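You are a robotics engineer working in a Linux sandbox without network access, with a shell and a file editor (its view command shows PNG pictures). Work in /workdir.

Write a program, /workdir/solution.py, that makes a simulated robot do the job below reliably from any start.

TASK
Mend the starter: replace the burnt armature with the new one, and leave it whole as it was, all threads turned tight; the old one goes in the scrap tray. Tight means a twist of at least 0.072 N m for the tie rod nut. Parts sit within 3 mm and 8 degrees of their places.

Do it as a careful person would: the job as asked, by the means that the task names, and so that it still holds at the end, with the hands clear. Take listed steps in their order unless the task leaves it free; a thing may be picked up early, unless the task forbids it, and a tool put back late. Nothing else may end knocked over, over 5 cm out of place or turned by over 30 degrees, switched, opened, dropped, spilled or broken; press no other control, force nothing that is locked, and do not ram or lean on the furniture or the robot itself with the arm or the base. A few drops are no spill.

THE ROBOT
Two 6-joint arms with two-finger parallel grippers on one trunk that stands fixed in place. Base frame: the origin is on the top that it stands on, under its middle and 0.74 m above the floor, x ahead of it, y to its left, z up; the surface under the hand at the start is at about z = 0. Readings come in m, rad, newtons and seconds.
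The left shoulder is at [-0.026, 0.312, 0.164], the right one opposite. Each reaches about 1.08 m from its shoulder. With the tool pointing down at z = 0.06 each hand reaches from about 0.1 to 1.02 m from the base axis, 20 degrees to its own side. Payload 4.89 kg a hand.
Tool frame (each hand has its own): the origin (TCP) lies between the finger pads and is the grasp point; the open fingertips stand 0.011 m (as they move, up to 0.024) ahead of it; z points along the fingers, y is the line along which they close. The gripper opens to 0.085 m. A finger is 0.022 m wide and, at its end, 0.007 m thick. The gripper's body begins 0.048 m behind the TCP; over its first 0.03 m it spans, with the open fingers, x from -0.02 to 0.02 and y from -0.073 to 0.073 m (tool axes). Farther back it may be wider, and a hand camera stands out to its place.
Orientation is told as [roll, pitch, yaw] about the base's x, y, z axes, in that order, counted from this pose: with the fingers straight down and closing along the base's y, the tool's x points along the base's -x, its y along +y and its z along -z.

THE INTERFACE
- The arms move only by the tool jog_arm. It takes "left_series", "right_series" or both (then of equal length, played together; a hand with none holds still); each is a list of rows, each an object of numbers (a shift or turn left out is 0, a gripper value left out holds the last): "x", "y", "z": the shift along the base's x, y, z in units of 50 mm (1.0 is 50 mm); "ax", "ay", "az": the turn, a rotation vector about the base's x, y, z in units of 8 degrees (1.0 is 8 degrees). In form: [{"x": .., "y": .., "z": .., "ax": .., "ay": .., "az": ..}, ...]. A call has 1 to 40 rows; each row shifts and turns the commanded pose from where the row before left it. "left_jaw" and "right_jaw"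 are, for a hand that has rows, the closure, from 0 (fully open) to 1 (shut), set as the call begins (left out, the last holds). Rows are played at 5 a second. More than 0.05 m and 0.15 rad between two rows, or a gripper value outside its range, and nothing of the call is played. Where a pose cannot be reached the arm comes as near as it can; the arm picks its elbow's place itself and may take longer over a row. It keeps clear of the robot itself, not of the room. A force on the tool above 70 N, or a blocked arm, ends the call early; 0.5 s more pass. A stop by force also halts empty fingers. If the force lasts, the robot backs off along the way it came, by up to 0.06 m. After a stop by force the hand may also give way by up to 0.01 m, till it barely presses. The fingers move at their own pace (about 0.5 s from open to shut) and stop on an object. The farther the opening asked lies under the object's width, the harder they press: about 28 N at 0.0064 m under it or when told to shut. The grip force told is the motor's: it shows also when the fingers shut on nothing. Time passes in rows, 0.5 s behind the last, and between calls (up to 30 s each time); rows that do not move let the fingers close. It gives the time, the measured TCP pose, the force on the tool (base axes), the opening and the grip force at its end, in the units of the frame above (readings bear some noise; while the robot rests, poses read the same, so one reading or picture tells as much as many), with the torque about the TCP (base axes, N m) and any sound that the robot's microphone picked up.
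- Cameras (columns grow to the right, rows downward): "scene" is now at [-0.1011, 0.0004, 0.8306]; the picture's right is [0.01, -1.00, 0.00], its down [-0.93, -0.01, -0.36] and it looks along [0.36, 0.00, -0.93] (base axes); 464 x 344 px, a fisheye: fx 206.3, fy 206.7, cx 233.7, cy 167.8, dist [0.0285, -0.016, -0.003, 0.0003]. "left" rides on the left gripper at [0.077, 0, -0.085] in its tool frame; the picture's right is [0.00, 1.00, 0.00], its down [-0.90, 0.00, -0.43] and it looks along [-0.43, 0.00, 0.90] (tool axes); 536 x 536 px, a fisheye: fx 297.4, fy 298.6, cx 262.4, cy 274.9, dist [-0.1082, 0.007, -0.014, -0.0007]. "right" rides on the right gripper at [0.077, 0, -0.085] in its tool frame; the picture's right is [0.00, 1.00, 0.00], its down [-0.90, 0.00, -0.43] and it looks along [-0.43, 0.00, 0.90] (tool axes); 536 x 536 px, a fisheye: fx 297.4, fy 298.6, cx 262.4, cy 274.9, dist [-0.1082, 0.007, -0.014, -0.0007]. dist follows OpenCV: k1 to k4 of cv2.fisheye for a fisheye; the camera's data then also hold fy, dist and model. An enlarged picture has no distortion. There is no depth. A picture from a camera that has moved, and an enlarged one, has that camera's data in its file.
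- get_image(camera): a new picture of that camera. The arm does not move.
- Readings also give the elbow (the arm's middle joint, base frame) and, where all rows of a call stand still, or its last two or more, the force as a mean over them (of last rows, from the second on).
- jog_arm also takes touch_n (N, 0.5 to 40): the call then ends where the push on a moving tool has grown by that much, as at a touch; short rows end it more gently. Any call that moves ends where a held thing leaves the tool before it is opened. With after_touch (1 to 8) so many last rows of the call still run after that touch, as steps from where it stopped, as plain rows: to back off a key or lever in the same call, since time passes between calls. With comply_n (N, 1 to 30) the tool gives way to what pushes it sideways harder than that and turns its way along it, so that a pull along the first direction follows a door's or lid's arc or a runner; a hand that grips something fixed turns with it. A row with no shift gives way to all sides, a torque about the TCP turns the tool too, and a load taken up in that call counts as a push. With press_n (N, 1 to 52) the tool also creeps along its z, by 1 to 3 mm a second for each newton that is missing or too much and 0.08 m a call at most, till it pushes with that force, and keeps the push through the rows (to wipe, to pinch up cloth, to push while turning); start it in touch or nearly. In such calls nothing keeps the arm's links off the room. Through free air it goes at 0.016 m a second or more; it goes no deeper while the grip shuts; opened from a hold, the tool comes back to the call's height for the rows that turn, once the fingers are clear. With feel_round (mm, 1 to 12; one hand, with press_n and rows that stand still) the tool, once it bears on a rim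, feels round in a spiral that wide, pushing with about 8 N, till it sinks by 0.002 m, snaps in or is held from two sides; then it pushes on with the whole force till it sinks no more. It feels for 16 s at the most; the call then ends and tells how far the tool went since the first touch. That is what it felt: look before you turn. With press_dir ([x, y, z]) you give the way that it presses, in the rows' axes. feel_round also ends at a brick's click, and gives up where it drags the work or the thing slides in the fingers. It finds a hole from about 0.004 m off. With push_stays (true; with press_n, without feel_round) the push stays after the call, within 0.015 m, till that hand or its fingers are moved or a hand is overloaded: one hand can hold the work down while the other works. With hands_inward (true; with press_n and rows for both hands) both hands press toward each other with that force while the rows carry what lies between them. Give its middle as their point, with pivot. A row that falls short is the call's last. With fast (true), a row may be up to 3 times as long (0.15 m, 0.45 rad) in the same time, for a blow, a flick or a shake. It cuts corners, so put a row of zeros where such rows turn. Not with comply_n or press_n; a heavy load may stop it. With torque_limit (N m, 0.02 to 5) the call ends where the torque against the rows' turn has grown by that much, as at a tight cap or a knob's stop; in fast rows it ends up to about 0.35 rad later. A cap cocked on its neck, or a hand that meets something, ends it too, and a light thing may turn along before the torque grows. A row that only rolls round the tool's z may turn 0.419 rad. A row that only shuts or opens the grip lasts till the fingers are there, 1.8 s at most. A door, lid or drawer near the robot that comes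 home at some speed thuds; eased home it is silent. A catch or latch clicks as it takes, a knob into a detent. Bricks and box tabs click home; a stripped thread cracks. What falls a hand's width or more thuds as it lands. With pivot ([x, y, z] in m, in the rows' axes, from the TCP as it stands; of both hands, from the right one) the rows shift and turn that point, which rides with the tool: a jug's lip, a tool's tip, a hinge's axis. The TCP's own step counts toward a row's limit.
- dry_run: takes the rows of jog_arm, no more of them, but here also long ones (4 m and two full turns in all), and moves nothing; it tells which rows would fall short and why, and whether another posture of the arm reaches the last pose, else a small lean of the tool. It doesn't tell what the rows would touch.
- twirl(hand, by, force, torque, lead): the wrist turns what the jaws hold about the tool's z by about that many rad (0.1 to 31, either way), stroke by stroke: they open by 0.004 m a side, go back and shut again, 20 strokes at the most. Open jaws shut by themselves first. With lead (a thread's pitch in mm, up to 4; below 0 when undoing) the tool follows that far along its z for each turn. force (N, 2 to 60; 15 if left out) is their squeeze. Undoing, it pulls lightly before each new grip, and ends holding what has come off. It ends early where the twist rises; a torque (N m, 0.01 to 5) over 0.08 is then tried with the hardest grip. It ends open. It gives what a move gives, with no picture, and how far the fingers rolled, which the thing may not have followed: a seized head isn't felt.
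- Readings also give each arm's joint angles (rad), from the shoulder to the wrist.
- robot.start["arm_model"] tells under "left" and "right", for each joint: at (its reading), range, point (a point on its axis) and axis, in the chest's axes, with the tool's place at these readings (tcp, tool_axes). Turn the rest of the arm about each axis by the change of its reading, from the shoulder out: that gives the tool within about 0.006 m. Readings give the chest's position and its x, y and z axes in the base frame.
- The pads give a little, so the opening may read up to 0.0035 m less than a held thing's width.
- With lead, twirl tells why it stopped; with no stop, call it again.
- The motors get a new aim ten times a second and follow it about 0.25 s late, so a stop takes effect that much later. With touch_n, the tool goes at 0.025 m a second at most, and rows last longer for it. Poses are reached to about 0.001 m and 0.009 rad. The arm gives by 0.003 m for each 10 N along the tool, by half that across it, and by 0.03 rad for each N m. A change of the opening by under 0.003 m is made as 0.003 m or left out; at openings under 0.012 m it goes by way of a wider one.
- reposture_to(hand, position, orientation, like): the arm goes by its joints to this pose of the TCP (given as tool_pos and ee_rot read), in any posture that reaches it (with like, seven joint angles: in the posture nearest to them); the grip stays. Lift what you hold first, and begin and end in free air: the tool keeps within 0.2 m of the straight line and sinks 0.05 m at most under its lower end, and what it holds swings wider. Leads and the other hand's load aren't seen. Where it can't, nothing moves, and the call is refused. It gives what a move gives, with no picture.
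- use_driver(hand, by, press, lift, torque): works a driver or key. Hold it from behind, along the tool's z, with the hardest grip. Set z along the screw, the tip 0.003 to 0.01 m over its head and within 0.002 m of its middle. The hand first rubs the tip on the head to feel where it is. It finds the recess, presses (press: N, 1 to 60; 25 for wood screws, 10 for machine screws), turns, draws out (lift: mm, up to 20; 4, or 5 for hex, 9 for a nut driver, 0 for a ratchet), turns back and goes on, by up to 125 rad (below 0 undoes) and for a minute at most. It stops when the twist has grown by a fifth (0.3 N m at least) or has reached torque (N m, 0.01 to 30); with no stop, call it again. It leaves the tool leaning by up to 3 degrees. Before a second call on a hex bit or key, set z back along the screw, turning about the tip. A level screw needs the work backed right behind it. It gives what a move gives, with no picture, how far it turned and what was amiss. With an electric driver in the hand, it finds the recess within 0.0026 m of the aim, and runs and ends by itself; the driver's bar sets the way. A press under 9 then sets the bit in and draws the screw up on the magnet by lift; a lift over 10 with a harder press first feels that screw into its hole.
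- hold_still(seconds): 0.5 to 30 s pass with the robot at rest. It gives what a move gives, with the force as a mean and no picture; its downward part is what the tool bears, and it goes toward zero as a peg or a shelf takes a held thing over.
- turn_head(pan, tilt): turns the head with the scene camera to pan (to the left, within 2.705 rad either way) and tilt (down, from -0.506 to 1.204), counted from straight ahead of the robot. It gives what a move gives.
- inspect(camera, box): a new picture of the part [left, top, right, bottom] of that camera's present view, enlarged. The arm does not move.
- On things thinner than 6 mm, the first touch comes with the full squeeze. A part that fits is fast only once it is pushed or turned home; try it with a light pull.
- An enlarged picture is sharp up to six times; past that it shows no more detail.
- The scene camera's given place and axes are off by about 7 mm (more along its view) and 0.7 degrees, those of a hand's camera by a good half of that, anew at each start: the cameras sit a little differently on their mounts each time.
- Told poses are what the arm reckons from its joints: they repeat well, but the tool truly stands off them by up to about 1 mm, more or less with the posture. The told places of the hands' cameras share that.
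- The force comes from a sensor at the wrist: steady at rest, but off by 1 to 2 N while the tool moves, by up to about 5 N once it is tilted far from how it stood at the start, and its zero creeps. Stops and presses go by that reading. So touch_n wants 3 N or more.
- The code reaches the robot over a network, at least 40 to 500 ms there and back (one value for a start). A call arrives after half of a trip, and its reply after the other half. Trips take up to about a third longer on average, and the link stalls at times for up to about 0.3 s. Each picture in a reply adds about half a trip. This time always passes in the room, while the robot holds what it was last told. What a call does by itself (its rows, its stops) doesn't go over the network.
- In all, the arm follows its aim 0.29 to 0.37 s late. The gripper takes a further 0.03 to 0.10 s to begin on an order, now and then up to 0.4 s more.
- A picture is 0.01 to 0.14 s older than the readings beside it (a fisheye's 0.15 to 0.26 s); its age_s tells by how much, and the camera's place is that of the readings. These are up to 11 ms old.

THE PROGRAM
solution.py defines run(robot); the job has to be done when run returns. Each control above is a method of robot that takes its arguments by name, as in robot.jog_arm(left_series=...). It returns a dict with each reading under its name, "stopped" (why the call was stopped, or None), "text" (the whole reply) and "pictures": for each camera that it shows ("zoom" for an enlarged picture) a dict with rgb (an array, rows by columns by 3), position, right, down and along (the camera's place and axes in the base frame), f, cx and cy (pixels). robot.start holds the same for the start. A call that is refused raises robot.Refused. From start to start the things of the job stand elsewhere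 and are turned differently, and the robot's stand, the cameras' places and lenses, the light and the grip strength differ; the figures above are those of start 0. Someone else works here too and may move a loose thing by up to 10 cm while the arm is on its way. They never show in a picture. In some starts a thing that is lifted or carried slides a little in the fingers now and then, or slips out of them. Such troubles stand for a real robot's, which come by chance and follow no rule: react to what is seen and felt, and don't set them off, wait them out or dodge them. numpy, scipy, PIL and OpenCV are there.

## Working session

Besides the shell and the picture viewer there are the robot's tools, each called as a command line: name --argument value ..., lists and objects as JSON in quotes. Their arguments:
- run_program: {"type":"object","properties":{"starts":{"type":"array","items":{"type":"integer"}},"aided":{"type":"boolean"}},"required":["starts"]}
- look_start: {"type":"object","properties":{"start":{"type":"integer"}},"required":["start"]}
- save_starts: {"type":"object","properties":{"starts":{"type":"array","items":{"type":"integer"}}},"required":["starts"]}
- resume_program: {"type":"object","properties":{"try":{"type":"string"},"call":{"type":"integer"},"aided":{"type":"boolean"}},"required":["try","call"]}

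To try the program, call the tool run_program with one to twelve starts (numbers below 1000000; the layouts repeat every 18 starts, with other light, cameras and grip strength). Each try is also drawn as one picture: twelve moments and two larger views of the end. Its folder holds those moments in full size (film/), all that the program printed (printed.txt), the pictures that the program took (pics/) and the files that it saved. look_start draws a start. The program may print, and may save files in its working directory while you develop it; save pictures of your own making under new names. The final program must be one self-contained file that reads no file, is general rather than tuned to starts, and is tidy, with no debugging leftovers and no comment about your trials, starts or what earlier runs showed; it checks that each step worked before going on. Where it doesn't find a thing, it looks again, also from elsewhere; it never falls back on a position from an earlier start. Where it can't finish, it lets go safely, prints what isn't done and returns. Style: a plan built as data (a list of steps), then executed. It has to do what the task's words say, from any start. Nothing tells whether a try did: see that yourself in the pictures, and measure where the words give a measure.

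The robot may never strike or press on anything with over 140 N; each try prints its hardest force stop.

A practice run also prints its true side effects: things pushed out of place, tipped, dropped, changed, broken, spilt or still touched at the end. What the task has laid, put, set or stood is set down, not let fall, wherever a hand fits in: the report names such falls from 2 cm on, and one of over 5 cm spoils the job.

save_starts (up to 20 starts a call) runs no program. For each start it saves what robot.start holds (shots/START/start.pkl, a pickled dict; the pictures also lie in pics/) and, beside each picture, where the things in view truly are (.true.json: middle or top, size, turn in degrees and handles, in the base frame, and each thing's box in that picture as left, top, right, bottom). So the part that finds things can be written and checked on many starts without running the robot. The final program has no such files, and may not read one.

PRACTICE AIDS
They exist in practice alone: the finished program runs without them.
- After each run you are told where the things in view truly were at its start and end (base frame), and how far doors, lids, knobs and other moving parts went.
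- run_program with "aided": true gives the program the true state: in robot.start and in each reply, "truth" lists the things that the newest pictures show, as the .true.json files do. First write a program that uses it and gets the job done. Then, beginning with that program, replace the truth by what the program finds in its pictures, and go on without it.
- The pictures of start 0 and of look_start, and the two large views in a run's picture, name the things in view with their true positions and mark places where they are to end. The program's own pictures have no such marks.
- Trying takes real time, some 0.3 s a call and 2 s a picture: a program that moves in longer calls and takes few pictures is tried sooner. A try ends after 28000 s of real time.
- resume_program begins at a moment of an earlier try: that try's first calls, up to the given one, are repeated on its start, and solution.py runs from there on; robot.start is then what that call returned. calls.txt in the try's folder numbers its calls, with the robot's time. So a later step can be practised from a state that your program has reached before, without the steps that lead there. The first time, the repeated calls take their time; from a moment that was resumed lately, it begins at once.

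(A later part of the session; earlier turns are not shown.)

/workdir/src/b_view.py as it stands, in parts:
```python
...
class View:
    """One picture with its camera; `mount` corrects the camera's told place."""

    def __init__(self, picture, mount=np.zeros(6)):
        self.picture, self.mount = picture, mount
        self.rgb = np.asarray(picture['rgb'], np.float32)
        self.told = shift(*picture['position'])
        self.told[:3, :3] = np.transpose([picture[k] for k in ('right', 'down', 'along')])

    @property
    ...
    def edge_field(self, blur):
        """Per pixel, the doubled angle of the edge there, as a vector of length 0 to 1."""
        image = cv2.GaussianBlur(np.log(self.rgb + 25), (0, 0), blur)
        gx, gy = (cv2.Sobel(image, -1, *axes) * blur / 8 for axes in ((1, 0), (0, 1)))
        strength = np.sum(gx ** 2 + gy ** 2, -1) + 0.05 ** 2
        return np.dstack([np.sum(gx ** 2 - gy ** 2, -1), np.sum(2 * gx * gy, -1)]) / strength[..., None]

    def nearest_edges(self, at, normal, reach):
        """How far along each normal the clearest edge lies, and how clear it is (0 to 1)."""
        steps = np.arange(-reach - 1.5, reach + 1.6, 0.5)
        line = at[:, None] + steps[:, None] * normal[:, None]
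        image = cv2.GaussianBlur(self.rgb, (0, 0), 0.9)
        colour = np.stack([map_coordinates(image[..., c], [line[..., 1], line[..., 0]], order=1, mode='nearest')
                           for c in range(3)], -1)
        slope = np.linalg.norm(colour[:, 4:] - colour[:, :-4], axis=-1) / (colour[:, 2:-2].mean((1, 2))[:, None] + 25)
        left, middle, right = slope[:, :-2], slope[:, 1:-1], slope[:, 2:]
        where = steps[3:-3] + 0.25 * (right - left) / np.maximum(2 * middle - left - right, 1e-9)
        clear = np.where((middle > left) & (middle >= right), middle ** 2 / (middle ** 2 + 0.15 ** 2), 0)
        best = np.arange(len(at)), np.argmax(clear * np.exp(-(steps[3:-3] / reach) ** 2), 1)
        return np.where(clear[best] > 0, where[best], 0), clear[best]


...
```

View /tmp/m.png

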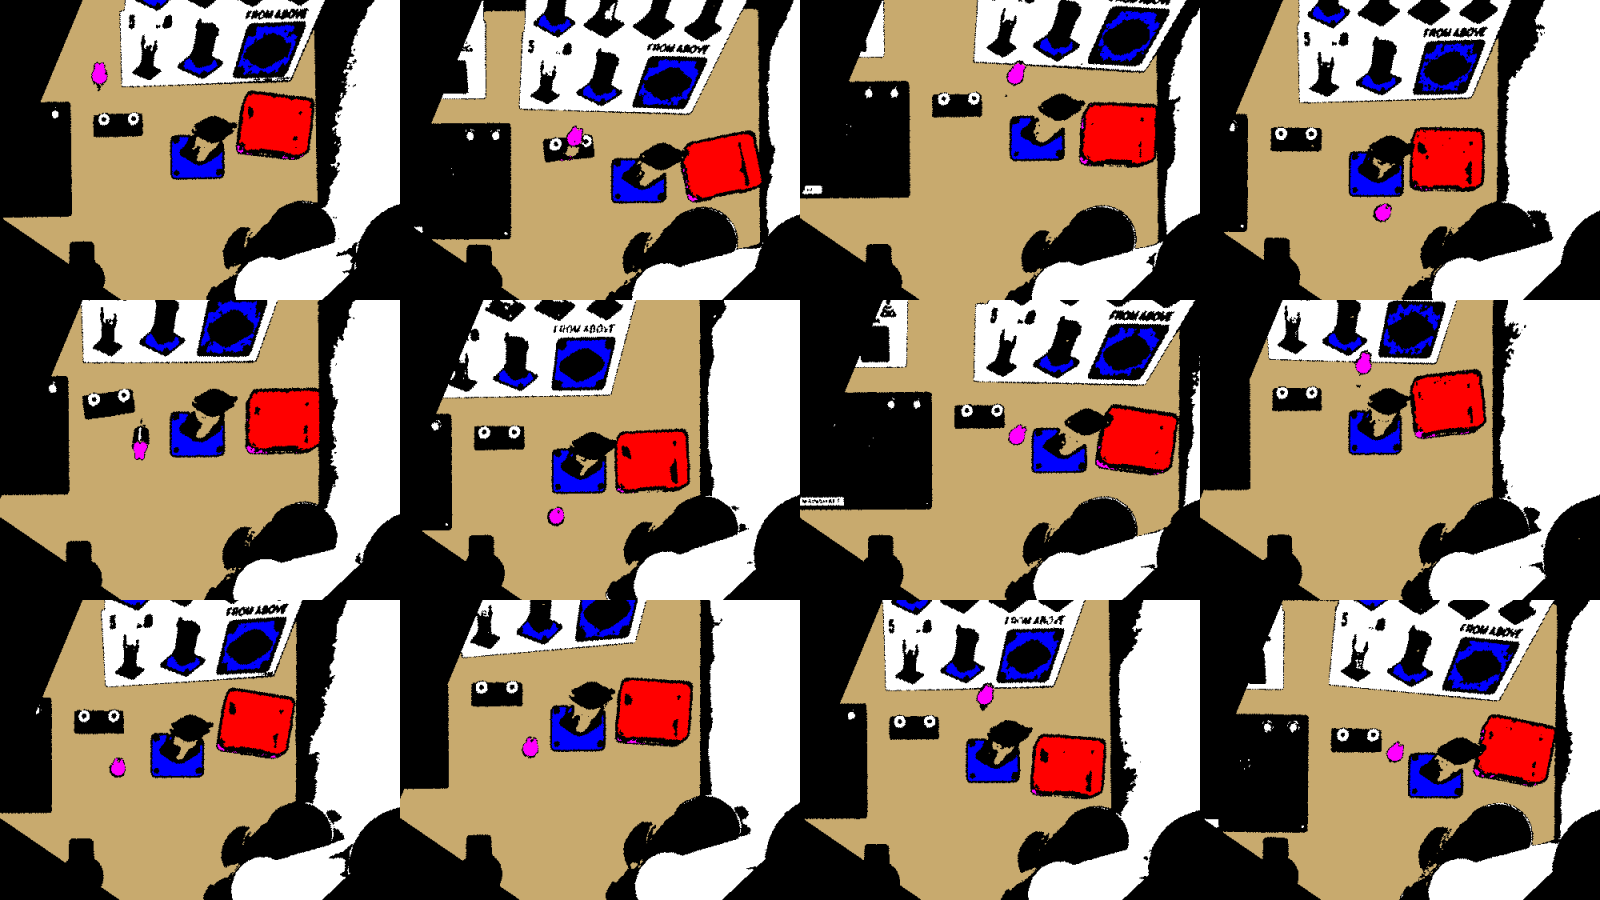

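```bash
cd /workdir; cat > src/a_geom.py <<'E'
"""Mend the starter: swap its burnt armature for the new one and close it up tight.

Frames are 4x4 matrices. A part's frame has its origin under its middle and z up its axis, and the
jaws close along its y. A hand's frame sits at the TCP, with z up while the fingers point down.
Lengths are in metres. The job itself is PLAN, at the end of the file.
"""
from dataclasses import dataclass
from itertools import product

import cv2
import numpy as np
from numpy.linalg import inv, norm
from scipy.ndimage import binary_dilation, distance_transform_edt, label, map_coordinates
from scipy.spatial.transform import Rotation

UP = np.array([0.0, 0.0, 1.0])
QUARTER, HALF, FULL = np.pi / 2, np.pi, 2 * np.pi


class Trouble(Exception):
    """Something did not work out; the step is tried again from what is seen then."""


# ---------------------------------------------------------------- frames

def frame(place=(), yaw=0.0, pitch=0.0, roll=0.0):
    pose = np.eye(4)
    pose[:3, :3] = Rotation.from_euler('xyz', [roll, pitch, yaw]).as_matrix()
    pose[:len(place), 3] = place
    return pose


def shift(x=0.0, y=0.0, z=0.0):
    pose = np.eye(4)
    pose[:3, 3] = x, y, z
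    return pose


def nudge(six):
    """The frame for a shift and a rotation vector."""
    pose = shift(*six[:3])
    pose[:3, :3] = Rotation.from_rotvec(six[3:]).as_matrix()
    return pose


def apply(pose, points):
    return np.asarray(points, float) @ pose[:3, :3].T + pose[:3, 3]


def yaw_of(pose):
    return np.arctan2(-pose[0, 1], pose[1, 1])


def lean_of(pose):
    return np.arccos(np.clip(pose[2, 2], -1, 1))


def wrap(angle, period=FULL):
    return (angle + period / 2) % period - period / 2


def apart(a, b):
    """The level distance between two frames."""
    return norm(a[:2, 3] - b[:2, 3])


def spread(reach, step):
    """Evenly spaced values from -reach to reach, with 0 among them."""
    return np.arange(-round(reach / step), round(reach / step) + 1) * step


def around(count):
    """That many points on the unit circle."""
    angle = np.arange(count) * FULL / count
    return np.c_[np.cos(angle), np.sin(angle)]
E
cat > src/b_shapes.py <<'E'


# ---------------------------------------------------------------- what the things look like
# An outline is a table of edge points: each row holds a point, its tangent and the way it faces.

SPACING = 0.001


def rim(circles, z, side=0, top=0):
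    """The level, convex edge round some circles (x, y, radius) at height z.

    With `side` 1 it shows only where it faces the camera, with -1 only where it faces away;
    `top` lets it show from above as well.
    """
    cloud = np.vstack([(x, y) + radius * around(96) for x, y, radius in circles])
    hull = cv2.convexHull((cloud * 1000).astype(np.float32))[:, 0].astype(float) / 1000
    legs = np.roll(hull, -1, 0) - hull
    length = norm(legs, axis=1)
    ends = np.cumsum(length)
    count = round(ends[-1] / SPACING)
    run = (np.arange(count) + 0.5) * ends[-1] / count
    leg = np.searchsorted(ends, run)
    along = legs[leg] / length[leg, None]
    points = hull[leg] + along * (run - ends[leg] + length[leg])[:, None]
    ones = np.ones(count)
    return np.c_[points, z * ones, along, 0 * ones, side * along[:, 1], -side * along[:, 0], top * ones]


def circle(radius, z, x=0.0, **showing):
    return rim([(x, 0, radius)], z, **showing)


def box(length, width, z, radius=0.0):
    return rim([(a * (length / 2 - radius), b * (width / 2 - radius), radius) for a in (1, -1) for b in (1, -1)], z)


def flanks(radius, low, high, hidden=0.0):
    """The two sides of an upright cylinder, seen from along x; `hidden` hides them from above."""
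    return np.array([(0, y, z, 0, 0, 1, x, 0, -hidden)
                     for x in (1, -1) for y in (radius, -radius) for z in np.arange(low, high, SPACING)])


def moved(outline, pose):
    turn = pose[:3, :3].T
    return np.c_[apply(pose, outline[:, :3]), outline[:, 3:6] @ turn, outline[:, 6:] @ turn]


ROD, ROD_TOP = 0.039, 0.141
ROD_END = circle(0.003, ROD_TOP)
BASE_PLATE = box(0.1284, 0.1044, 0.010, 0.008)
CASE_RIM = np.vstack([circle(0.028, 0.0975), circle(0.0255, 0.0975)])


@dataclass(eq=False)
class Thing:
    """Something on the bench, and what is known of where it is."""
    name: str
    outline: np.ndarray
    radius: float
    height: float
    period: float               # the turn that brings it onto itself; 0 if it is round
    colour: str = None          # by which it can be picked out from afar
    pose: np.ndarray = None

    @property
    def middle(self):
        return apply(self.pose, UP * self.height / 2)

    @property
    def lying(self):
        return lean_of(self.pose) > 1


@dataclass(eq=False)
class Part(Thing):
    """A part of the starter."""
    seat: np.ndarray = None     # its place in the starter's frame
    entry: float = 0.0          # the height of its foot just before it meets its guides
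    rise: float = 0.0           # how far over the seat it comes to rest by itself
    grip: float = 0.0           # the height on it where the pads take it
    width: float = 0.0          # what the jaws read on it
    opening: float = 0.0
    place: str = 'starter'      # 'starter', 'bench', 'hand', 'tray' or 'lost'


def nut(name, x):
    corners = [(*corner, 0) for corner in 0.012 / np.sqrt(3) * around(6)]
    outline = np.vstack([rim(corners, 0.012), circle(0.0038, 0.012), circle(0.0074, 0.0012, side=1, top=0.1)])
    return Part(name, outline, 0.008, 0.012, FULL / 6, seat=shift(x, 0, 0.128), entry=0.143, rise=0.0065,
                grip=0.008, width=0.012, opening=0.026)


def end_cover():
    plate = [(0, 0, 0.0287), (ROD, 0, 0.0092), (-ROD, 0, 0.0092)]
    outline = np.vstack([rim(plate, 0.0222, side=-1, top=0.05), rim(plate, 0.0145, side=1, top=-0.05),
                         circle(0.0111, 0.027), circle(0.0038, 0.023, ROD), circle(0.0038, 0.023, -ROD)])
    return Part('end cover', outline, 0.049, 0.027, HALF, seat=shift(z=0.105), entry=0.129,
                grip=0.010, width=0.058, opening=0.085)


def brush_plate():
    brushes = [moved(box(0.008, 0.008, 0.012), frame(yaw=(k + 0.5) * QUARTER) @ shift(0.019)) for k in range(4)]
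    outline = np.vstack([circle(0.0282, 0.012), circle(0.0242, 0.012), *brushes])
    return Part('brush plate', outline, 0.028, 0.012, QUARTER, seat=shift(z=0.093), entry=0.115,
                grip=0.007, width=0.056, opening=0.076)


def armature(name, **known):
    outline = np.vstack([circle(0.0037, 0.1075, side=1, top=2), circle(0.011, 0.097, side=1, top=2),
                         circle(0.02, 0.0665, side=1, top=0.3), circle(0.02, 0.032, side=1, top=-0.1),
                         flanks(0.011, 0.078, 0.097), flanks(0.02, 0.033, 0.066),
                         flanks(0.005, 0.001, 0.022, hidden=1.5)])
    return Part(name, outline, 0.02, 0.108, 0, seat=shift(z=0.013), entry=0.072,
                grip=0.092, width=0.022, opening=0.04, **known)


def scrap_tray():
    outline = np.vstack([box(0.16, 0.13, 0.04, 0.014), box(0.152, 0.122, 0.04, 0.01)])
    return Thing('scrap tray', outline, 0.1, 0.04, HALF, 'red')
E
rm src/c_shapes.py src/b_view.py
cat > src/c_view.py <<'E'


# ---------------------------------------------------------------- pictures

# Bounds on how much redder and how much yellower than the bench's wood a colour is.
COLOURS = {'wood': ((-0.07, -0.14), (0.08, 0.2)), 'blue': ((-2, -2), (-0.3, -0.55)),
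           'red': ((0.55, -0.8), (3, -0.1)), 'copper': ((0.2, 0), (1, 1.5)), 'pale': ((-0.3, -0.6), (-0.09, -0.2))}
CELL = 0.004
GROUND = np.stack(np.meshgrid(np.arange(0, 0.75, CELL), np.arange(-0.85, 0.25, CELL), indexing='ij'), -1)


class View:
    """One picture with its camera; `mount` corrects the camera's told place."""

    def __init__(self, picture, mount=np.zeros(6)):
        self.picture, self.mount = picture, mount
        self.rgb = np.asarray(picture['rgb'], np.float32)
        self.told = shift(*picture['position'])
        self.told[:3, :3] = np.transpose([picture[axis] for axis in ('right', 'down', 'along')])

    @property
    def camera(self):
        return self.told @ nudge(self.mount)

    def project(self, points):
        camera, lens = self.camera, self.picture
        x, y, z = np.moveaxis((points - camera[:3, 3]) @ camera[:3, :3], -1, 0)
        if lens.get('model') == 'fisheye':
            radius = np.hypot(x, y) + 1e-12
            angle = np.minimum(np.arctan2(radius, z), 1.25)
            scale = angle * np.polyval([*lens['dist'][::-1], 1], angle ** 2) / radius
        else:
            scale = 1 / np.maximum(z, 1e-3)
        return np.stack([lens['cx'] + lens['f'] * scale * x, lens['cy'] + lens.get('fy', lens['f']) * scale * y], -1)

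    def pixel(self, point):
        """The size of one pixel at that point."""
        return abs((point - self.camera[:3, 3]) @ self.camera[:3, 2]) / self.picture['f']

    def frame_round(self, points):
        """The square [left, top, right, bottom] of this picture that holds the points."""
        at, size = self.project(points), np.array(self.rgb.shape[1::-1]) - 1
        side = np.clip(np.ptp(at, axis=0).max(), size.min() / 6, size.min())
        corner = np.clip((at.min(0) + at.max(0) - side) / 2, 0, size - side)
        return [int(v) for v in (*corner, *(corner.astype(int) + int(side)))]

    def ground(self, colour, z=0.0):
        """Which cells of GROUND, raised to height z, show that colour."""
        red, green, blue = np.moveaxis(np.log(cv2.blur(self.rgb, (3, 3)) + 8), -1, 0)
        tint = np.dstack([red - green, green - blue])
        woody = np.all(abs(tint - (0.18, 0.36)) < (0.1, 0.18), -1)
        tint -= np.median(tint[woody], 0) if woody.any() else (0.18, 0.36)
        low, high = COLOURS[colour]
        mask = np.all((tint > low) & (tint < high), -1).astype(np.uint8)
        at = self.project(np.dstack([GROUND, np.full(GROUND.shape[:2], z)])).astype(np.float32)
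        return cv2.remap(mask, at, None, cv2.INTER_NEAREST) > 0

    def patch(self, colour, z):
        """The middle of the largest patch of that colour that stands on wood, or None."""
        mask, wood = self.ground(colour, z), self.ground('wood', z)
        if colour != 'red':
            mask &= ~binary_dilation(self.ground('red', z), iterations=3)
        patches, count = label(mask)
        best, middle = 3.0, None
        for cells in (patches == k for k in range(1, count + 1)):
            if cells.sum() > best:
                worth = cells.sum() * wood[binary_dilation(cells, iterations=8) & ~cells].mean()
                if worth > best:
                    best, middle = worth, (GROUND[cells].min(0) + GROUND[cells].max(0)) / 2
        return middle

    def edges(self, outline, pose):
        """Which of the outline's points show, where they lie in the picture, and their normals."""
        outline = moved(outline, pose)
        points, sight = outline[:, :3], self.camera[:3, 3] - outline[:, :3]
        at = self.project(points)
        shown = np.sum(outline[:, 6:] * sight, 1) >= 0
        shown &= abs(np.sum(outline[:, 3:6] * sight, 1)) < 0.94 * norm(sight, axis=1)
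        shown &= np.all((at > 4) & (at < np.array(self.rgb.shape[1::-1]) - 5), 1)
        tangent = self.project(points + 1e-4 * outline[:, 3:6]) - at
        return shown, at, tangent[:, ::-1] * [1, -1] / (norm(tangent, axis=1)[:, None] + 1e-12)

    def edge_field(self, blur):
        """Per pixel, the doubled angle of the edge there, as a vector of length 0 to 1."""
        image = cv2.GaussianBlur(np.log(self.rgb + 25), (0, 0), blur)
        gx, gy = (cv2.Sobel(image, -1, *axes) * blur / 8 for axes in ((1, 0), (0, 1)))
        strength = np.sum(gx ** 2 + gy ** 2, -1) + 0.05 ** 2
        return np.dstack([np.sum(gx ** 2 - gy ** 2, -1), np.sum(2 * gx * gy, -1)]) / strength[..., None]

    def nearest_edges(self, at, normal, reach):
        """How far along each normal the clearest edge lies, and how clear it is (0 to 1)."""
        steps = spread(reach + 1.5, 0.5)
        line = at[:, None] + steps[:, None] * normal[:, None]
        image = cv2.GaussianBlur(self.rgb, (0, 0), 0.9)
        colour = np.dstack([map_coordinates(image[..., c], [line[..., 1], line[..., 0]], order=1, mode='nearest')
                            for c in range(3)])
        slope = norm(colour[:, 4:] - colour[:, :-4], axis=-1) / (colour.mean((1, 2))[:, None] + 25)
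        left, middle, right = slope[:, :-2], slope[:, 1:-1], slope[:, 2:]
        where = steps[3:-3] + 0.25 * (right - left) / np.maximum(2 * middle - left - right, 1e-9)
        clear = np.where((middle > left) & (middle >= right), middle ** 2 / (middle ** 2 + 0.15 ** 2), 0)
        best = np.arange(len(at)), np.argmax(clear * np.exp(-(steps[3:-3] / reach) ** 2), 1)
        return np.where(clear[best] > 0, where[best], 0), clear[best]


def search(view, outline, poses, radius, step, allowed=None):
    """Slide the outline level from each of the poses; the best pose and its score (0 to 1)."""
    field = view.edge_field(max(1.0, 0.6 * step / view.pixel(apply(poses[0], outline[:, :3]).mean(0))))
    line = spread(radius, step)
    grid = np.array([(x, y, 0) for x, y in product(line, line) if np.hypot(x, y) <= radius + step / 2])
    if allowed:
        grid = grid[allowed(poses[0][:2, 3] + grid[:, :2])]
    outline = outline[::max(1, round(step / SPACING))]
    best, best_score = poses[0], 0.0
    for pose in poses:
        shown, _, normal = view.edges(outline, pose)
        if shown.sum() < 8 or not len(grid):
            continue
        nx, ny = normal[shown].T
        doubled = np.c_[nx ** 2 - ny ** 2, 2 * nx * ny]
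        points = apply(pose, outline[shown, :3])
        for slides in np.array_split(grid, 1 + len(grid) // 2000):
            at = view.project(points + slides[:, None]).astype(np.float32)
            scores = np.mean(np.sum(cv2.remap(field, at, None, cv2.INTER_LINEAR) * doubled, -1), -1)
            if scores.max() > best_score:
                best, best_score = shift(*slides[scores.argmax()]) @ pose, float(scores.max())
    return best, best_score


def refine(views, outline, pose, give, mount_give=(0,) * 6, reaches=(4, 3, 2, 1.5, 1.5)):
    """Pull the outline onto the edges in the views, by robust least squares.

    `give` and `mount_give` say how far the pose and the views' mount may be off, axis by axis.
    """
    give = np.r_[give, mount_give]
    free, mount = np.flatnonzero(give), views[0].mount
    unit = np.eye(len(free))

    def placed(change):
        full = np.zeros(12)
        full[free] = change * give[free]
        for each in views:
            each.mount = mount + full[6:]
        return pose @ nudge(full[:6])

    change = np.zeros(len(free))
    for reach in reaches:
        rows = []
        for view in views:
            shown, at, normal = view.edges(outline, placed(change))
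            at, normal, points = at[shown], normal[shown], outline[shown, :3]
            if shown.any():
                found = view.nearest_edges(at, normal, reach)
                moves = [view.project(apply(placed(change + 1e-3 * axis), points)) - at for axis in unit]
                rows.append((1e3 * np.sum(moves * normal[None], -1).T, *found))
        if not rows:
            break
        slope, gap, clear = map(np.concatenate, zip(*rows))
        step = np.zeros(len(free))
        for _ in range(6):
            weight = clear / (1 + ((gap - slope @ step) / (0.35 * reach)) ** 2) ** 2 / 4
            step = np.linalg.solve(slope.T * weight @ slope + unit, slope.T * weight @ gap - change)
        change = change + step
    return placed(change)
E
cat > src/d_arm.py <<'E'


# ---------------------------------------------------------------- the arms

PAD = 0.0185        # from the TCP down to where the pads take things
TIPS = 0.024        # from the TCP down to the fingertips
STRETCH = 0.811     # the farthest that the wrist is taken from the shoulder
# Balls (x, y, z, radius) round the fingers, the gripper's body and the camera, in the hand's frame.
HAND_BALLS = np.array([(0, y * side, z, radius) for side in (1, -1)
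                       for y, z, radius in ((0.03, -0.005, 0.015), (0.052, 0.03, 0.021), (0.052, 0.065, 0.021))]
                      + [(0, 0, 0.11, 0.042), (0, 0, 0.17, 0.042), (-0.075, 0, 0.1, 0.028)])


class Arm:
    """One arm with its gripper and its camera."""

    def __init__(self, robot, side, way_to_rest):
        self.robot, self.side, self.way_to_rest = robot, side, way_to_rest
        self.sign = 1 if side == 'right' else -1
        self.shoulder = np.array([0.06, -0.42 * self.sign, 0.164])
        self.reading = robot.start
        self.whole_view = View(robot.start['pictures'][side])
        self.lens = inv(self.pose) @ self.whole_view.told
        self.mount = None

    def do(self, control, **arguments):
        """Call a control of the robot; why it stopped early, if it did."""
        self.reading = getattr(self.robot, control)(**arguments)
        return self.reading['stopped']

    def read(self, name):
        return self.reading[f'{self.side}_{name}']

    @property
    def pose(self):
        return frame(self.read('tool_pos'), *self.read('ee_rot')[::-1])

    def swing(self, pose):
        """The angle of the arm's plane with the hand at that pose."""
        x, y, _ = apply(pose, 0.242 * UP) - self.shoulder
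        return np.arctan2(y, x) - self.sign * np.arcsin(min(1.0, 0.134 / np.hypot(x, y)))

    def wrist_turn(self, pose):
        """How far the wrist's last joint is from the middle of its range, anticlockwise from above."""
        return wrap(yaw_of(pose) - self.swing(pose))

    def links(self, pose):
        """Balls round the arm's links with the hand at that pose, or None if that is out of reach."""
        wrist, swing = apply(pose, 0.242 * UP), self.swing(pose)
        out = np.array([np.cos(swing), np.sin(swing), 0])
        across = np.cross(UP, out)
        bend = np.cross(across, pose[:3, 2])
        knuckle = wrist - 0.1 * bend / norm(bend)
        ahead, up = (knuckle - self.shoulder) @ out, knuckle[2] - self.shoulder[2]
        span = np.hypot(ahead, up)
        if not 0.15 < span < STRETCH or norm((wrist - self.shoulder)[:2]) < 0.16:
            return None
        slope = np.arctan2(up, ahead) + np.arccos((0.425 ** 2 + span ** 2 - 0.392 ** 2) / (0.85 * span))
        elbow = self.shoulder + 0.425 * (np.cos(slope) * out + np.sin(slope) * UP)
        inward = self.sign * across
        limbs = [(self.shoulder, self.shoulder + 0.158 * inward, 0.06),
                 (self.shoulder + 0.138 * inward, elbow + 0.138 * inward, 0.05),
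                 (elbow, elbow + 0.147 * inward, 0.06), (elbow, knuckle - 0.127 * inward, 0.04),
                 (knuckle - 0.147 * inward, knuckle, 0.042), (knuckle, wrist, 0.045)]
        return np.array([np.c_[np.linspace(a, b, 8), np.full(8, radius)] for a, b, radius in limbs])

    def within_reach(self, pose):
        """That pose, drawn toward the shoulder as far as it takes to reach it."""
        toward = (self.shoulder - pose[:3, 3]) * (1, 1, 0)
        for distance in np.arange(0, 0.15, 0.005):
            nearer = shift(*toward * distance / norm(toward)) @ pose
            if self.links(nearer) is not None:
                return nearer
        return pose

    def coordinates(self, pose):
        """Place, yaw, pitch and roll, with the yaw unwound as the wrist has to turn."""
        roll, pitch, yaw = Rotation.from_matrix(pose[:3, :3]).as_euler('xyz')
        return np.r_[pose[:3, 3], self.swing(pose) + wrap(yaw - self.swing(pose)), pitch, roll]

    def move(self, *goals, stride=0.04, opening=None, **options):
        """Go straight through the goals; whether a touch or anything else stopped the arm."""
        rows, pose = [], self.pose
        for goal in goals:
            start, end = self.coordinates(pose), self.coordinates(goal)
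            count = int(max(norm(end[:3] - start[:3]) / stride, norm(end[3:] - start[3:]) / 0.13)) + 1
            for values in np.linspace(start, end, count + 1)[1:]:
                before, pose = pose, frame(values[:3], *values[3:])
                turn = Rotation.from_matrix(pose[:3, :3] @ before[:3, :3].T).as_rotvec()
                row = np.r_[(pose - before)[:3, 3] / 0.05, turn / np.radians(8)]
                rows.append(dict(zip(('x', 'y', 'z', 'ax', 'ay', 'az'), row.tolist())))
        if opening is not None:
            options[f'{self.side}_jaw'] = 1 - opening / 0.085
        for first in range(0, len(rows), 40):
            if self.do('jog_arm', **{f'{self.side}_series': rows[first:first + 40]}, **options):
                return True
        return False

    def go(self, goal, **options):
        """A move that has to arrive."""
        if self.move(goal, **options) or norm((self.pose - goal)[:3, 3]) > 0.006:
            raise Trouble(f'the {self.side} arm did not get through: {self.reading["stopped"] or "out of reach"}')

    def line_up(self, goal, point):
        """Go to the goal, and correct until that point of the hand's frame is right over its place."""
        for _ in range(5):
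            if norm((apply(self.pose, point) - apply(goal, point))[:2]) < 0.0003:
                return
            self.go(goal)

    def jaws(self, opening):
        self.do('jog_arm', **{f'{self.side}_series': [{}] * 3, f'{self.side}_jaw': 1 - opening / 0.085})

    def twist(self):
        """The mean torque on the wrist about the vertical."""
        readings = []
        for _ in range(4):
            self.do('hold_still', seconds=0.5)
            readings.append(self.read('moment')[2])
        return np.mean(readings)

    def picture(self, middle, radius, height=0.0):
        """An enlarged picture of an upright cylinder round that point."""
        self.do('hold_still', seconds=0.5)
        self.whole_view.told = self.pose @ self.lens
        mount = self.whole_view.mount = np.zeros(6) if self.mount is None else self.mount
        points = np.array([middle + (*radius * way, z) for way in around(12) for z in (-height / 2, height / 2)])
        reply = self.robot.inspect(camera=self.side, box=self.whole_view.frame_round(points))
        return View(reply['pictures']['zoom'], mount)
E
cat > src/e_job.py <<'E'


# ---------------------------------------------------------------- the work place

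CRUISE = ROD_TOP + 0.016    # nothing that the hand carries goes across lower than this
ROOM = 0.02                 # a gap that counts as ample
SURE = 0.3                  # the score from which an outline counts as seen
TIGHT = 0.12                # N m; well over the 0.072 asked for, and less than the jaws can hold
LEANS = np.radians([0, 10, -10, 20, -20, 30, -30])
YAWS = np.arange(8) * FULL / 8


class Bench:
    """The robot at its bench: what it knows of the things there, and how it gets about and looks."""

    def __init__(self, robot):
        self.robot = robot
        self.arms = [Arm(robot, 'left', [shift(0.35, 0.15, 0.4)]),
                     Arm(robot, 'right', [shift(0.33, -0.33, 0.65), frame((0.13, -0.12, 0.69), 0.9)])]
        self.arm = self.worker = self.held = self.hold = self.wood = None
        self.wall, self.front = -np.inf, np.inf
        parts = [nut('first nut', ROD), nut('second nut', -ROD), end_cover(), brush_plate(),
                 armature('burnt armature'), armature('new armature', colour='copper', place='bench')]
        self.parts = {part.name: part for part in parts}
        self.starter = Thing('starter', self.starter_outline(), 0.06, ROD_TOP, HALF, 'blue')
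        self.tray = scrap_tray()

    def starter_outline(self):
        """The starter as it looks from above with the parts that are on it now."""
        on = {name: part for name, part in self.parts.items() if part.place == 'starter'}
        top = on.get('end cover') or on.get('brush plate')
        return np.vstack([BASE_PLATE, moved(top.outline, top.seat) if top else CASE_RIM,
                          *(moved(ROD_END, shift(x)) for x in (ROD, -ROD))])

    # -- keeping clear

    def posts(self):
        """Upright cylinders (x, y, radius, height) round what stands on the bench."""
        posts = [(0, 0, 0.06, 0.8), (*self.starter.pose[:2, 3], 0.03, 0.132)]
        posts += [(*apply(self.starter.pose, (x, 0, 0))[:2], 0.01, ROD_TOP) for x in (ROD, -ROD)]
        posts += [(*part.middle[:2], 0.054, 0.04) if part.lying else (*part.middle[:2], part.radius, part.height)
                  for part in self.parts.values() if part.place == 'bench' and part.pose is not None]
        return np.array(posts)

    def gap(self, arm, pose, at=None):
        """The least gap round the arm, up to ROOM; the hand may come close to what stands `at` a point."""
        links = arm.links(pose)
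        if links is None or abs(arm.wrist_turn(pose)) > 2.9:
            return -1.0
        hand = np.c_[apply(pose, HAND_BALLS[:, :3]), HAND_BALLS[:, 3]]
        posts = self.posts()
        others = posts if at is None else posts[norm(posts[:, :2] - at[:2], axis=1) > 0.045]
        gaps = [ROOM]
        for balls, things in ((links.reshape(-1, 4), posts), (hand, others)):
            x, y, z, radius = balls.T[..., None]
            beside = np.hypot(x - things[:, 0], y - things[:, 1]) - things[:, 2]
            gaps += [np.min(np.hypot(beside.clip(0), (z - things[:, 3]).clip(0)) - radius),
                     np.min(y - radius - self.wall), np.min(0.9 * (self.front + 0.5 * z - x) - radius)]
        own = np.vstack([*links[:2], *(other.links(other.way_to_rest[-1])[:, ::2].reshape(-1, 4)
                                       for other in self.arms if other is not arm)])
        gaps.append(np.min(norm(hand[:, None, :3] - own[:, :3], axis=-1) - hand[:, 3:] - own[:, 3]))
        return min(gaps)

    def above(self, arm, pose, hang=None):
        """The pose raised until what hangs from the hand is at cruising height."""
        hang = hang or (self.held.grip + PAD if self.held else TIPS)
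        return arm.within_reach(shift(z=max(0.0, CRUISE + hang - pose[2, 3])) @ pose)

    def rate(self, arm, pose, at=None, hang=None):
        """How good a goal is for the hand: room on the way down first, then little lean and turning."""
        top = self.above(arm, pose, hang)
        room = min(self.gap(arm, shift(*share * (top - pose)[:3, 3]) @ pose, at) for share in (0, 0.4, 1))
        turning = abs(arm.wrist_turn(pose) - arm.wrist_turn(arm.pose))
        return room - 0.012 * lean_of(pose) - 0.0004 * turning

    def best(self, poses, what, at=None, hang=None):
        """The best of these goals for the working hand."""
        rates = [self.rate(self.arm, pose, at, hang) for pose in poses]
        if max(rates) < -0.005:
            raise Trouble(f'the {self.arm.side} arm has no room to {what}')
        return poses[int(np.argmax(rates))]

    def travel(self, goal, opening=None):
        """Up, across at cruising height and down to the goal."""
        arm = self.arm
        for stop in self.above(arm, arm.pose), self.above(arm, goal), goal:
            if opening is not None or not np.allclose(stop, arm.pose, atol=0.002):
                arm.go(stop, opening=opening, stride=0.03 if self.held else 0.04)
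                opening = None

    def use(self, arm):
        """Send the working arm to rest and bring out the other, or none."""
        if arm is self.arm:
            return
        if self.arm:
            self.arm.go(self.above(self.arm, self.arm.pose, hang=0.12))
            for stop in self.arm.way_to_rest:
                self.arm.go(stop)
        self.arm = arm
        if arm:
            for stop in arm.way_to_rest[-2::-1]:
                arm.go(stop)
            if arm.mount is None:
                self.calibrate()

    # -- looking

    def overview(self):
        """The bench from the head camera, with both arms out of the way."""
        arm = self.arm
        self.use(None)
        self.robot.turn_head(pan=-0.6, tilt=1.1)
        whole = View(self.robot.get_image(camera='scene')['pictures']['scene'])
        area = np.array(list(product((0.05, 0.6), (-0.72, 0.1), [0])))
        view = View(self.robot.inspect(camera='scene', box=whole.frame_round(area))['pictures']['zoom'])
        self.use(arm)
        return view

    def look(self, point, radius, height=0.0, distance=0.0, yaws=YAWS):
        """A picture with the camera as straight over that point as the arm allows."""
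        level = max(self.above(self.arm, np.eye(4))[2, 3] + 0.005, distance)
        poses = [frame(point[:2], yaw, lean) @ shift(0.08, 0, level / np.cos(lean) + 0.08 * np.tan(max(lean, 0)))
                 for yaw, lean in product(yaws, LEANS)]
        self.travel(self.best(poses, 'look there'))
        return self.arm.picture(point, radius, height)

    def stances(self, thing, centre, step):
        """All the ways in which the thing may stand at that place."""
        if thing.period:
            turns = np.linspace(-0.5, 0.5, 2 + int(thing.period * thing.radius / step / 1.5)) * thing.period
            return [frame(centre[:2], yaw_of(thing.pose) + turn) for turn in turns]
        lying = [frame((*centre[:2], thing.radius), yaw, QUARTER) @ shift(z=-thing.height / 2)
                 for yaw in np.arange(0, FULL, step / 0.03)]
        return [frame((*centre[:2], z), yaw_of(self.arm.pose)) for z in (0, 0.006)] + lying

    def match(self, view, thing, pose, radius=0.004, lifts=(0.0,), turn=0.06):
        """The pose near the given one at which the thing's outline fits the picture, and its score."""
        if not thing.period and lean_of(pose) < 1:
            turns = [yaw_of(self.arm.pose) - yaw_of(pose)]
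        else:
            turns = spread(turn, 0.001 / thing.radius if thing.period else 0.02)
        middle = shift(*apply(pose, UP * thing.height / 2))
        poses = [middle @ frame(UP * lift, yaw) @ inv(middle) @ pose for yaw, lift in product(turns, lifts)]
        return search(view, thing.outline, poses, radius, 0.0007)

    def hunt(self, thing, attempt):
        """A wide look for a thing that is not where it was; later attempts look from elsewhere."""
        if thing.colour and attempt == 2 and not self.held:
            self.spot(self.overview(), thing)
        centre = thing.middle
        if attempt > 2:
            centre = centre + (*0.16 * around(4)[attempt % 4], 0)
        view = self.look(centre * (1, 1, 0), 0.19, distance=0.27)
        radius, step = 0.16, max(0.001, min(0.003, thing.radius / 12))
        if thing.colour:
            if not self.spot(view, thing):
                return
            centre, radius = thing.middle, 0.05
        pose, score = search(view, thing.outline, self.stances(thing, centre, step), radius, step,
                             lambda places: self.vacant(places, thing))
        if score > SURE:
            thing.pose = pose

    def vacant(self, places, thing):
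        """Which of the places are not known to be taken by something else."""
        others = [other for other in (self.starter, *self.parts.values())
                  if other is not thing and other.pose is not None and getattr(other, 'place', 'bench') == 'bench']
        return np.all([norm(places - other.middle[:2], axis=1) > other.radius + 0.004 for other in others]
                      + [places[:, 0] < self.front], 0)

    def spot(self, view, thing):
        """Place a thing roughly by its colour; whether it shows."""
        middle = view.patch(thing.colour, {'blue': 0.01, 'red': 0.025, 'copper': 0.055}[thing.colour])
        if middle is not None:
            thing.pose = frame(middle, QUARTER if thing.pose is None else yaw_of(thing.pose))
        return middle is not None

    def find(self, thing):
        """See from above exactly where a thing stands on the bench; the picture."""
        if thing is self.starter:
            thing.outline = self.starter_outline()
        for attempt in range(7):
            if attempt:
                self.hunt(thing, attempt)
            yaws = yaw_of(thing.pose) + (np.array([0, HALF]) if thing is self.starter else YAWS)
            view = self.look(thing.middle, max(0.045, thing.radius + 0.012, 0.065 * thing.lying), thing.height, yaws=yaws)
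            pose, score = self.match(view, thing, thing.pose, 0.008, turn=min(0.1 + 0.003 / thing.radius, 0.55))
            if score > SURE:
                level = (0, 0.002, 0.002, 0.05, 0, 0) if lean_of(pose) > 1 else (0.002, 0.002, 0, 0, 0, 0.05)
                thing.pose = refine([view], thing.outline, pose, level)
                return view
        raise Trouble(f'the {thing.name} is not to be seen')

    def calibrate(self):
        """Learn how the working hand's camera sits, by looking at the starter from all round."""
        arm, starter = self.arm, self.starter
        starter.outline = self.starter_outline()
        view = self.look(starter.middle, 0.12, starter.height, distance=0.27)
        stances = [shift(z=z) @ pose for pose in self.stances(starter, starter.middle, 0.003) for z in spread(0.01, 0.01)]
        rough, score = search(view, starter.outline, stances, 0.04, 0.003)
        if score < SURE:
            raise Trouble('the starter is not to be seen')
        starter.pose = frame(rough[:2, 3], yaw_of(rough))
        views, rows, tops = [], [], []
        for turn, offsets in zip((0, 0, 1, 2, 2, 3), ([0.08], [0], [0.08, 0.04, 0], [0], [0.08, 0.04], [0.08, 0.04, 0])):
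            poses = [starter.pose @ frame(yaw=turn * QUARTER) @ shift(x, 0, 0.19) for x in offsets]
            poses = [pose for pose in poses if self.gap(arm, pose) > 0.01]
            if not poses:
                continue
            self.travel(poses[0], opening=0.085)
            view = arm.picture(starter.middle, 0.075, starter.height)
            pose, _ = search(view, starter.outline, [shift(z=z) @ starter.pose for z in spread(0.02, 0.004)], 0.024, 0.002)
            pose, score = self.match(view, starter, pose, 0.003, spread(0.004, 0.001))
            if score > SURE:
                pose = refine([view], starter.outline, pose, (0.002,) * 3 + (0.01, 0.01, 0.03))
                views.append(view)
                rows.append(np.c_[np.eye(3)[:, :2], -view.told[:3, :3]])
                tops.append(apply(pose, 0.13 * UP) - 0.13 * UP)
        if len(views) < 3:
            raise Trouble('the starter does not show clearly enough to set up the camera')
        solution = np.linalg.lstsq(np.vstack(rows), np.concatenate(tops), rcond=None)[0]
        views[0].mount = np.r_[solution[2:], 0, 0, 0]
        pose = refine(views, starter.outline, frame(solution[:2], yaw_of(pose)), (0.005, 0.005, 0, 0.001, 0.001, 0.03),
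                      (0.004,) * 3 + (0.01,) * 3, reaches=(8, 6, 4, 3, 2, 1.5, 1.5))
        arm.mount, starter.pose = views[0].mount, pose
E
echo ok
```

```text
ok
```

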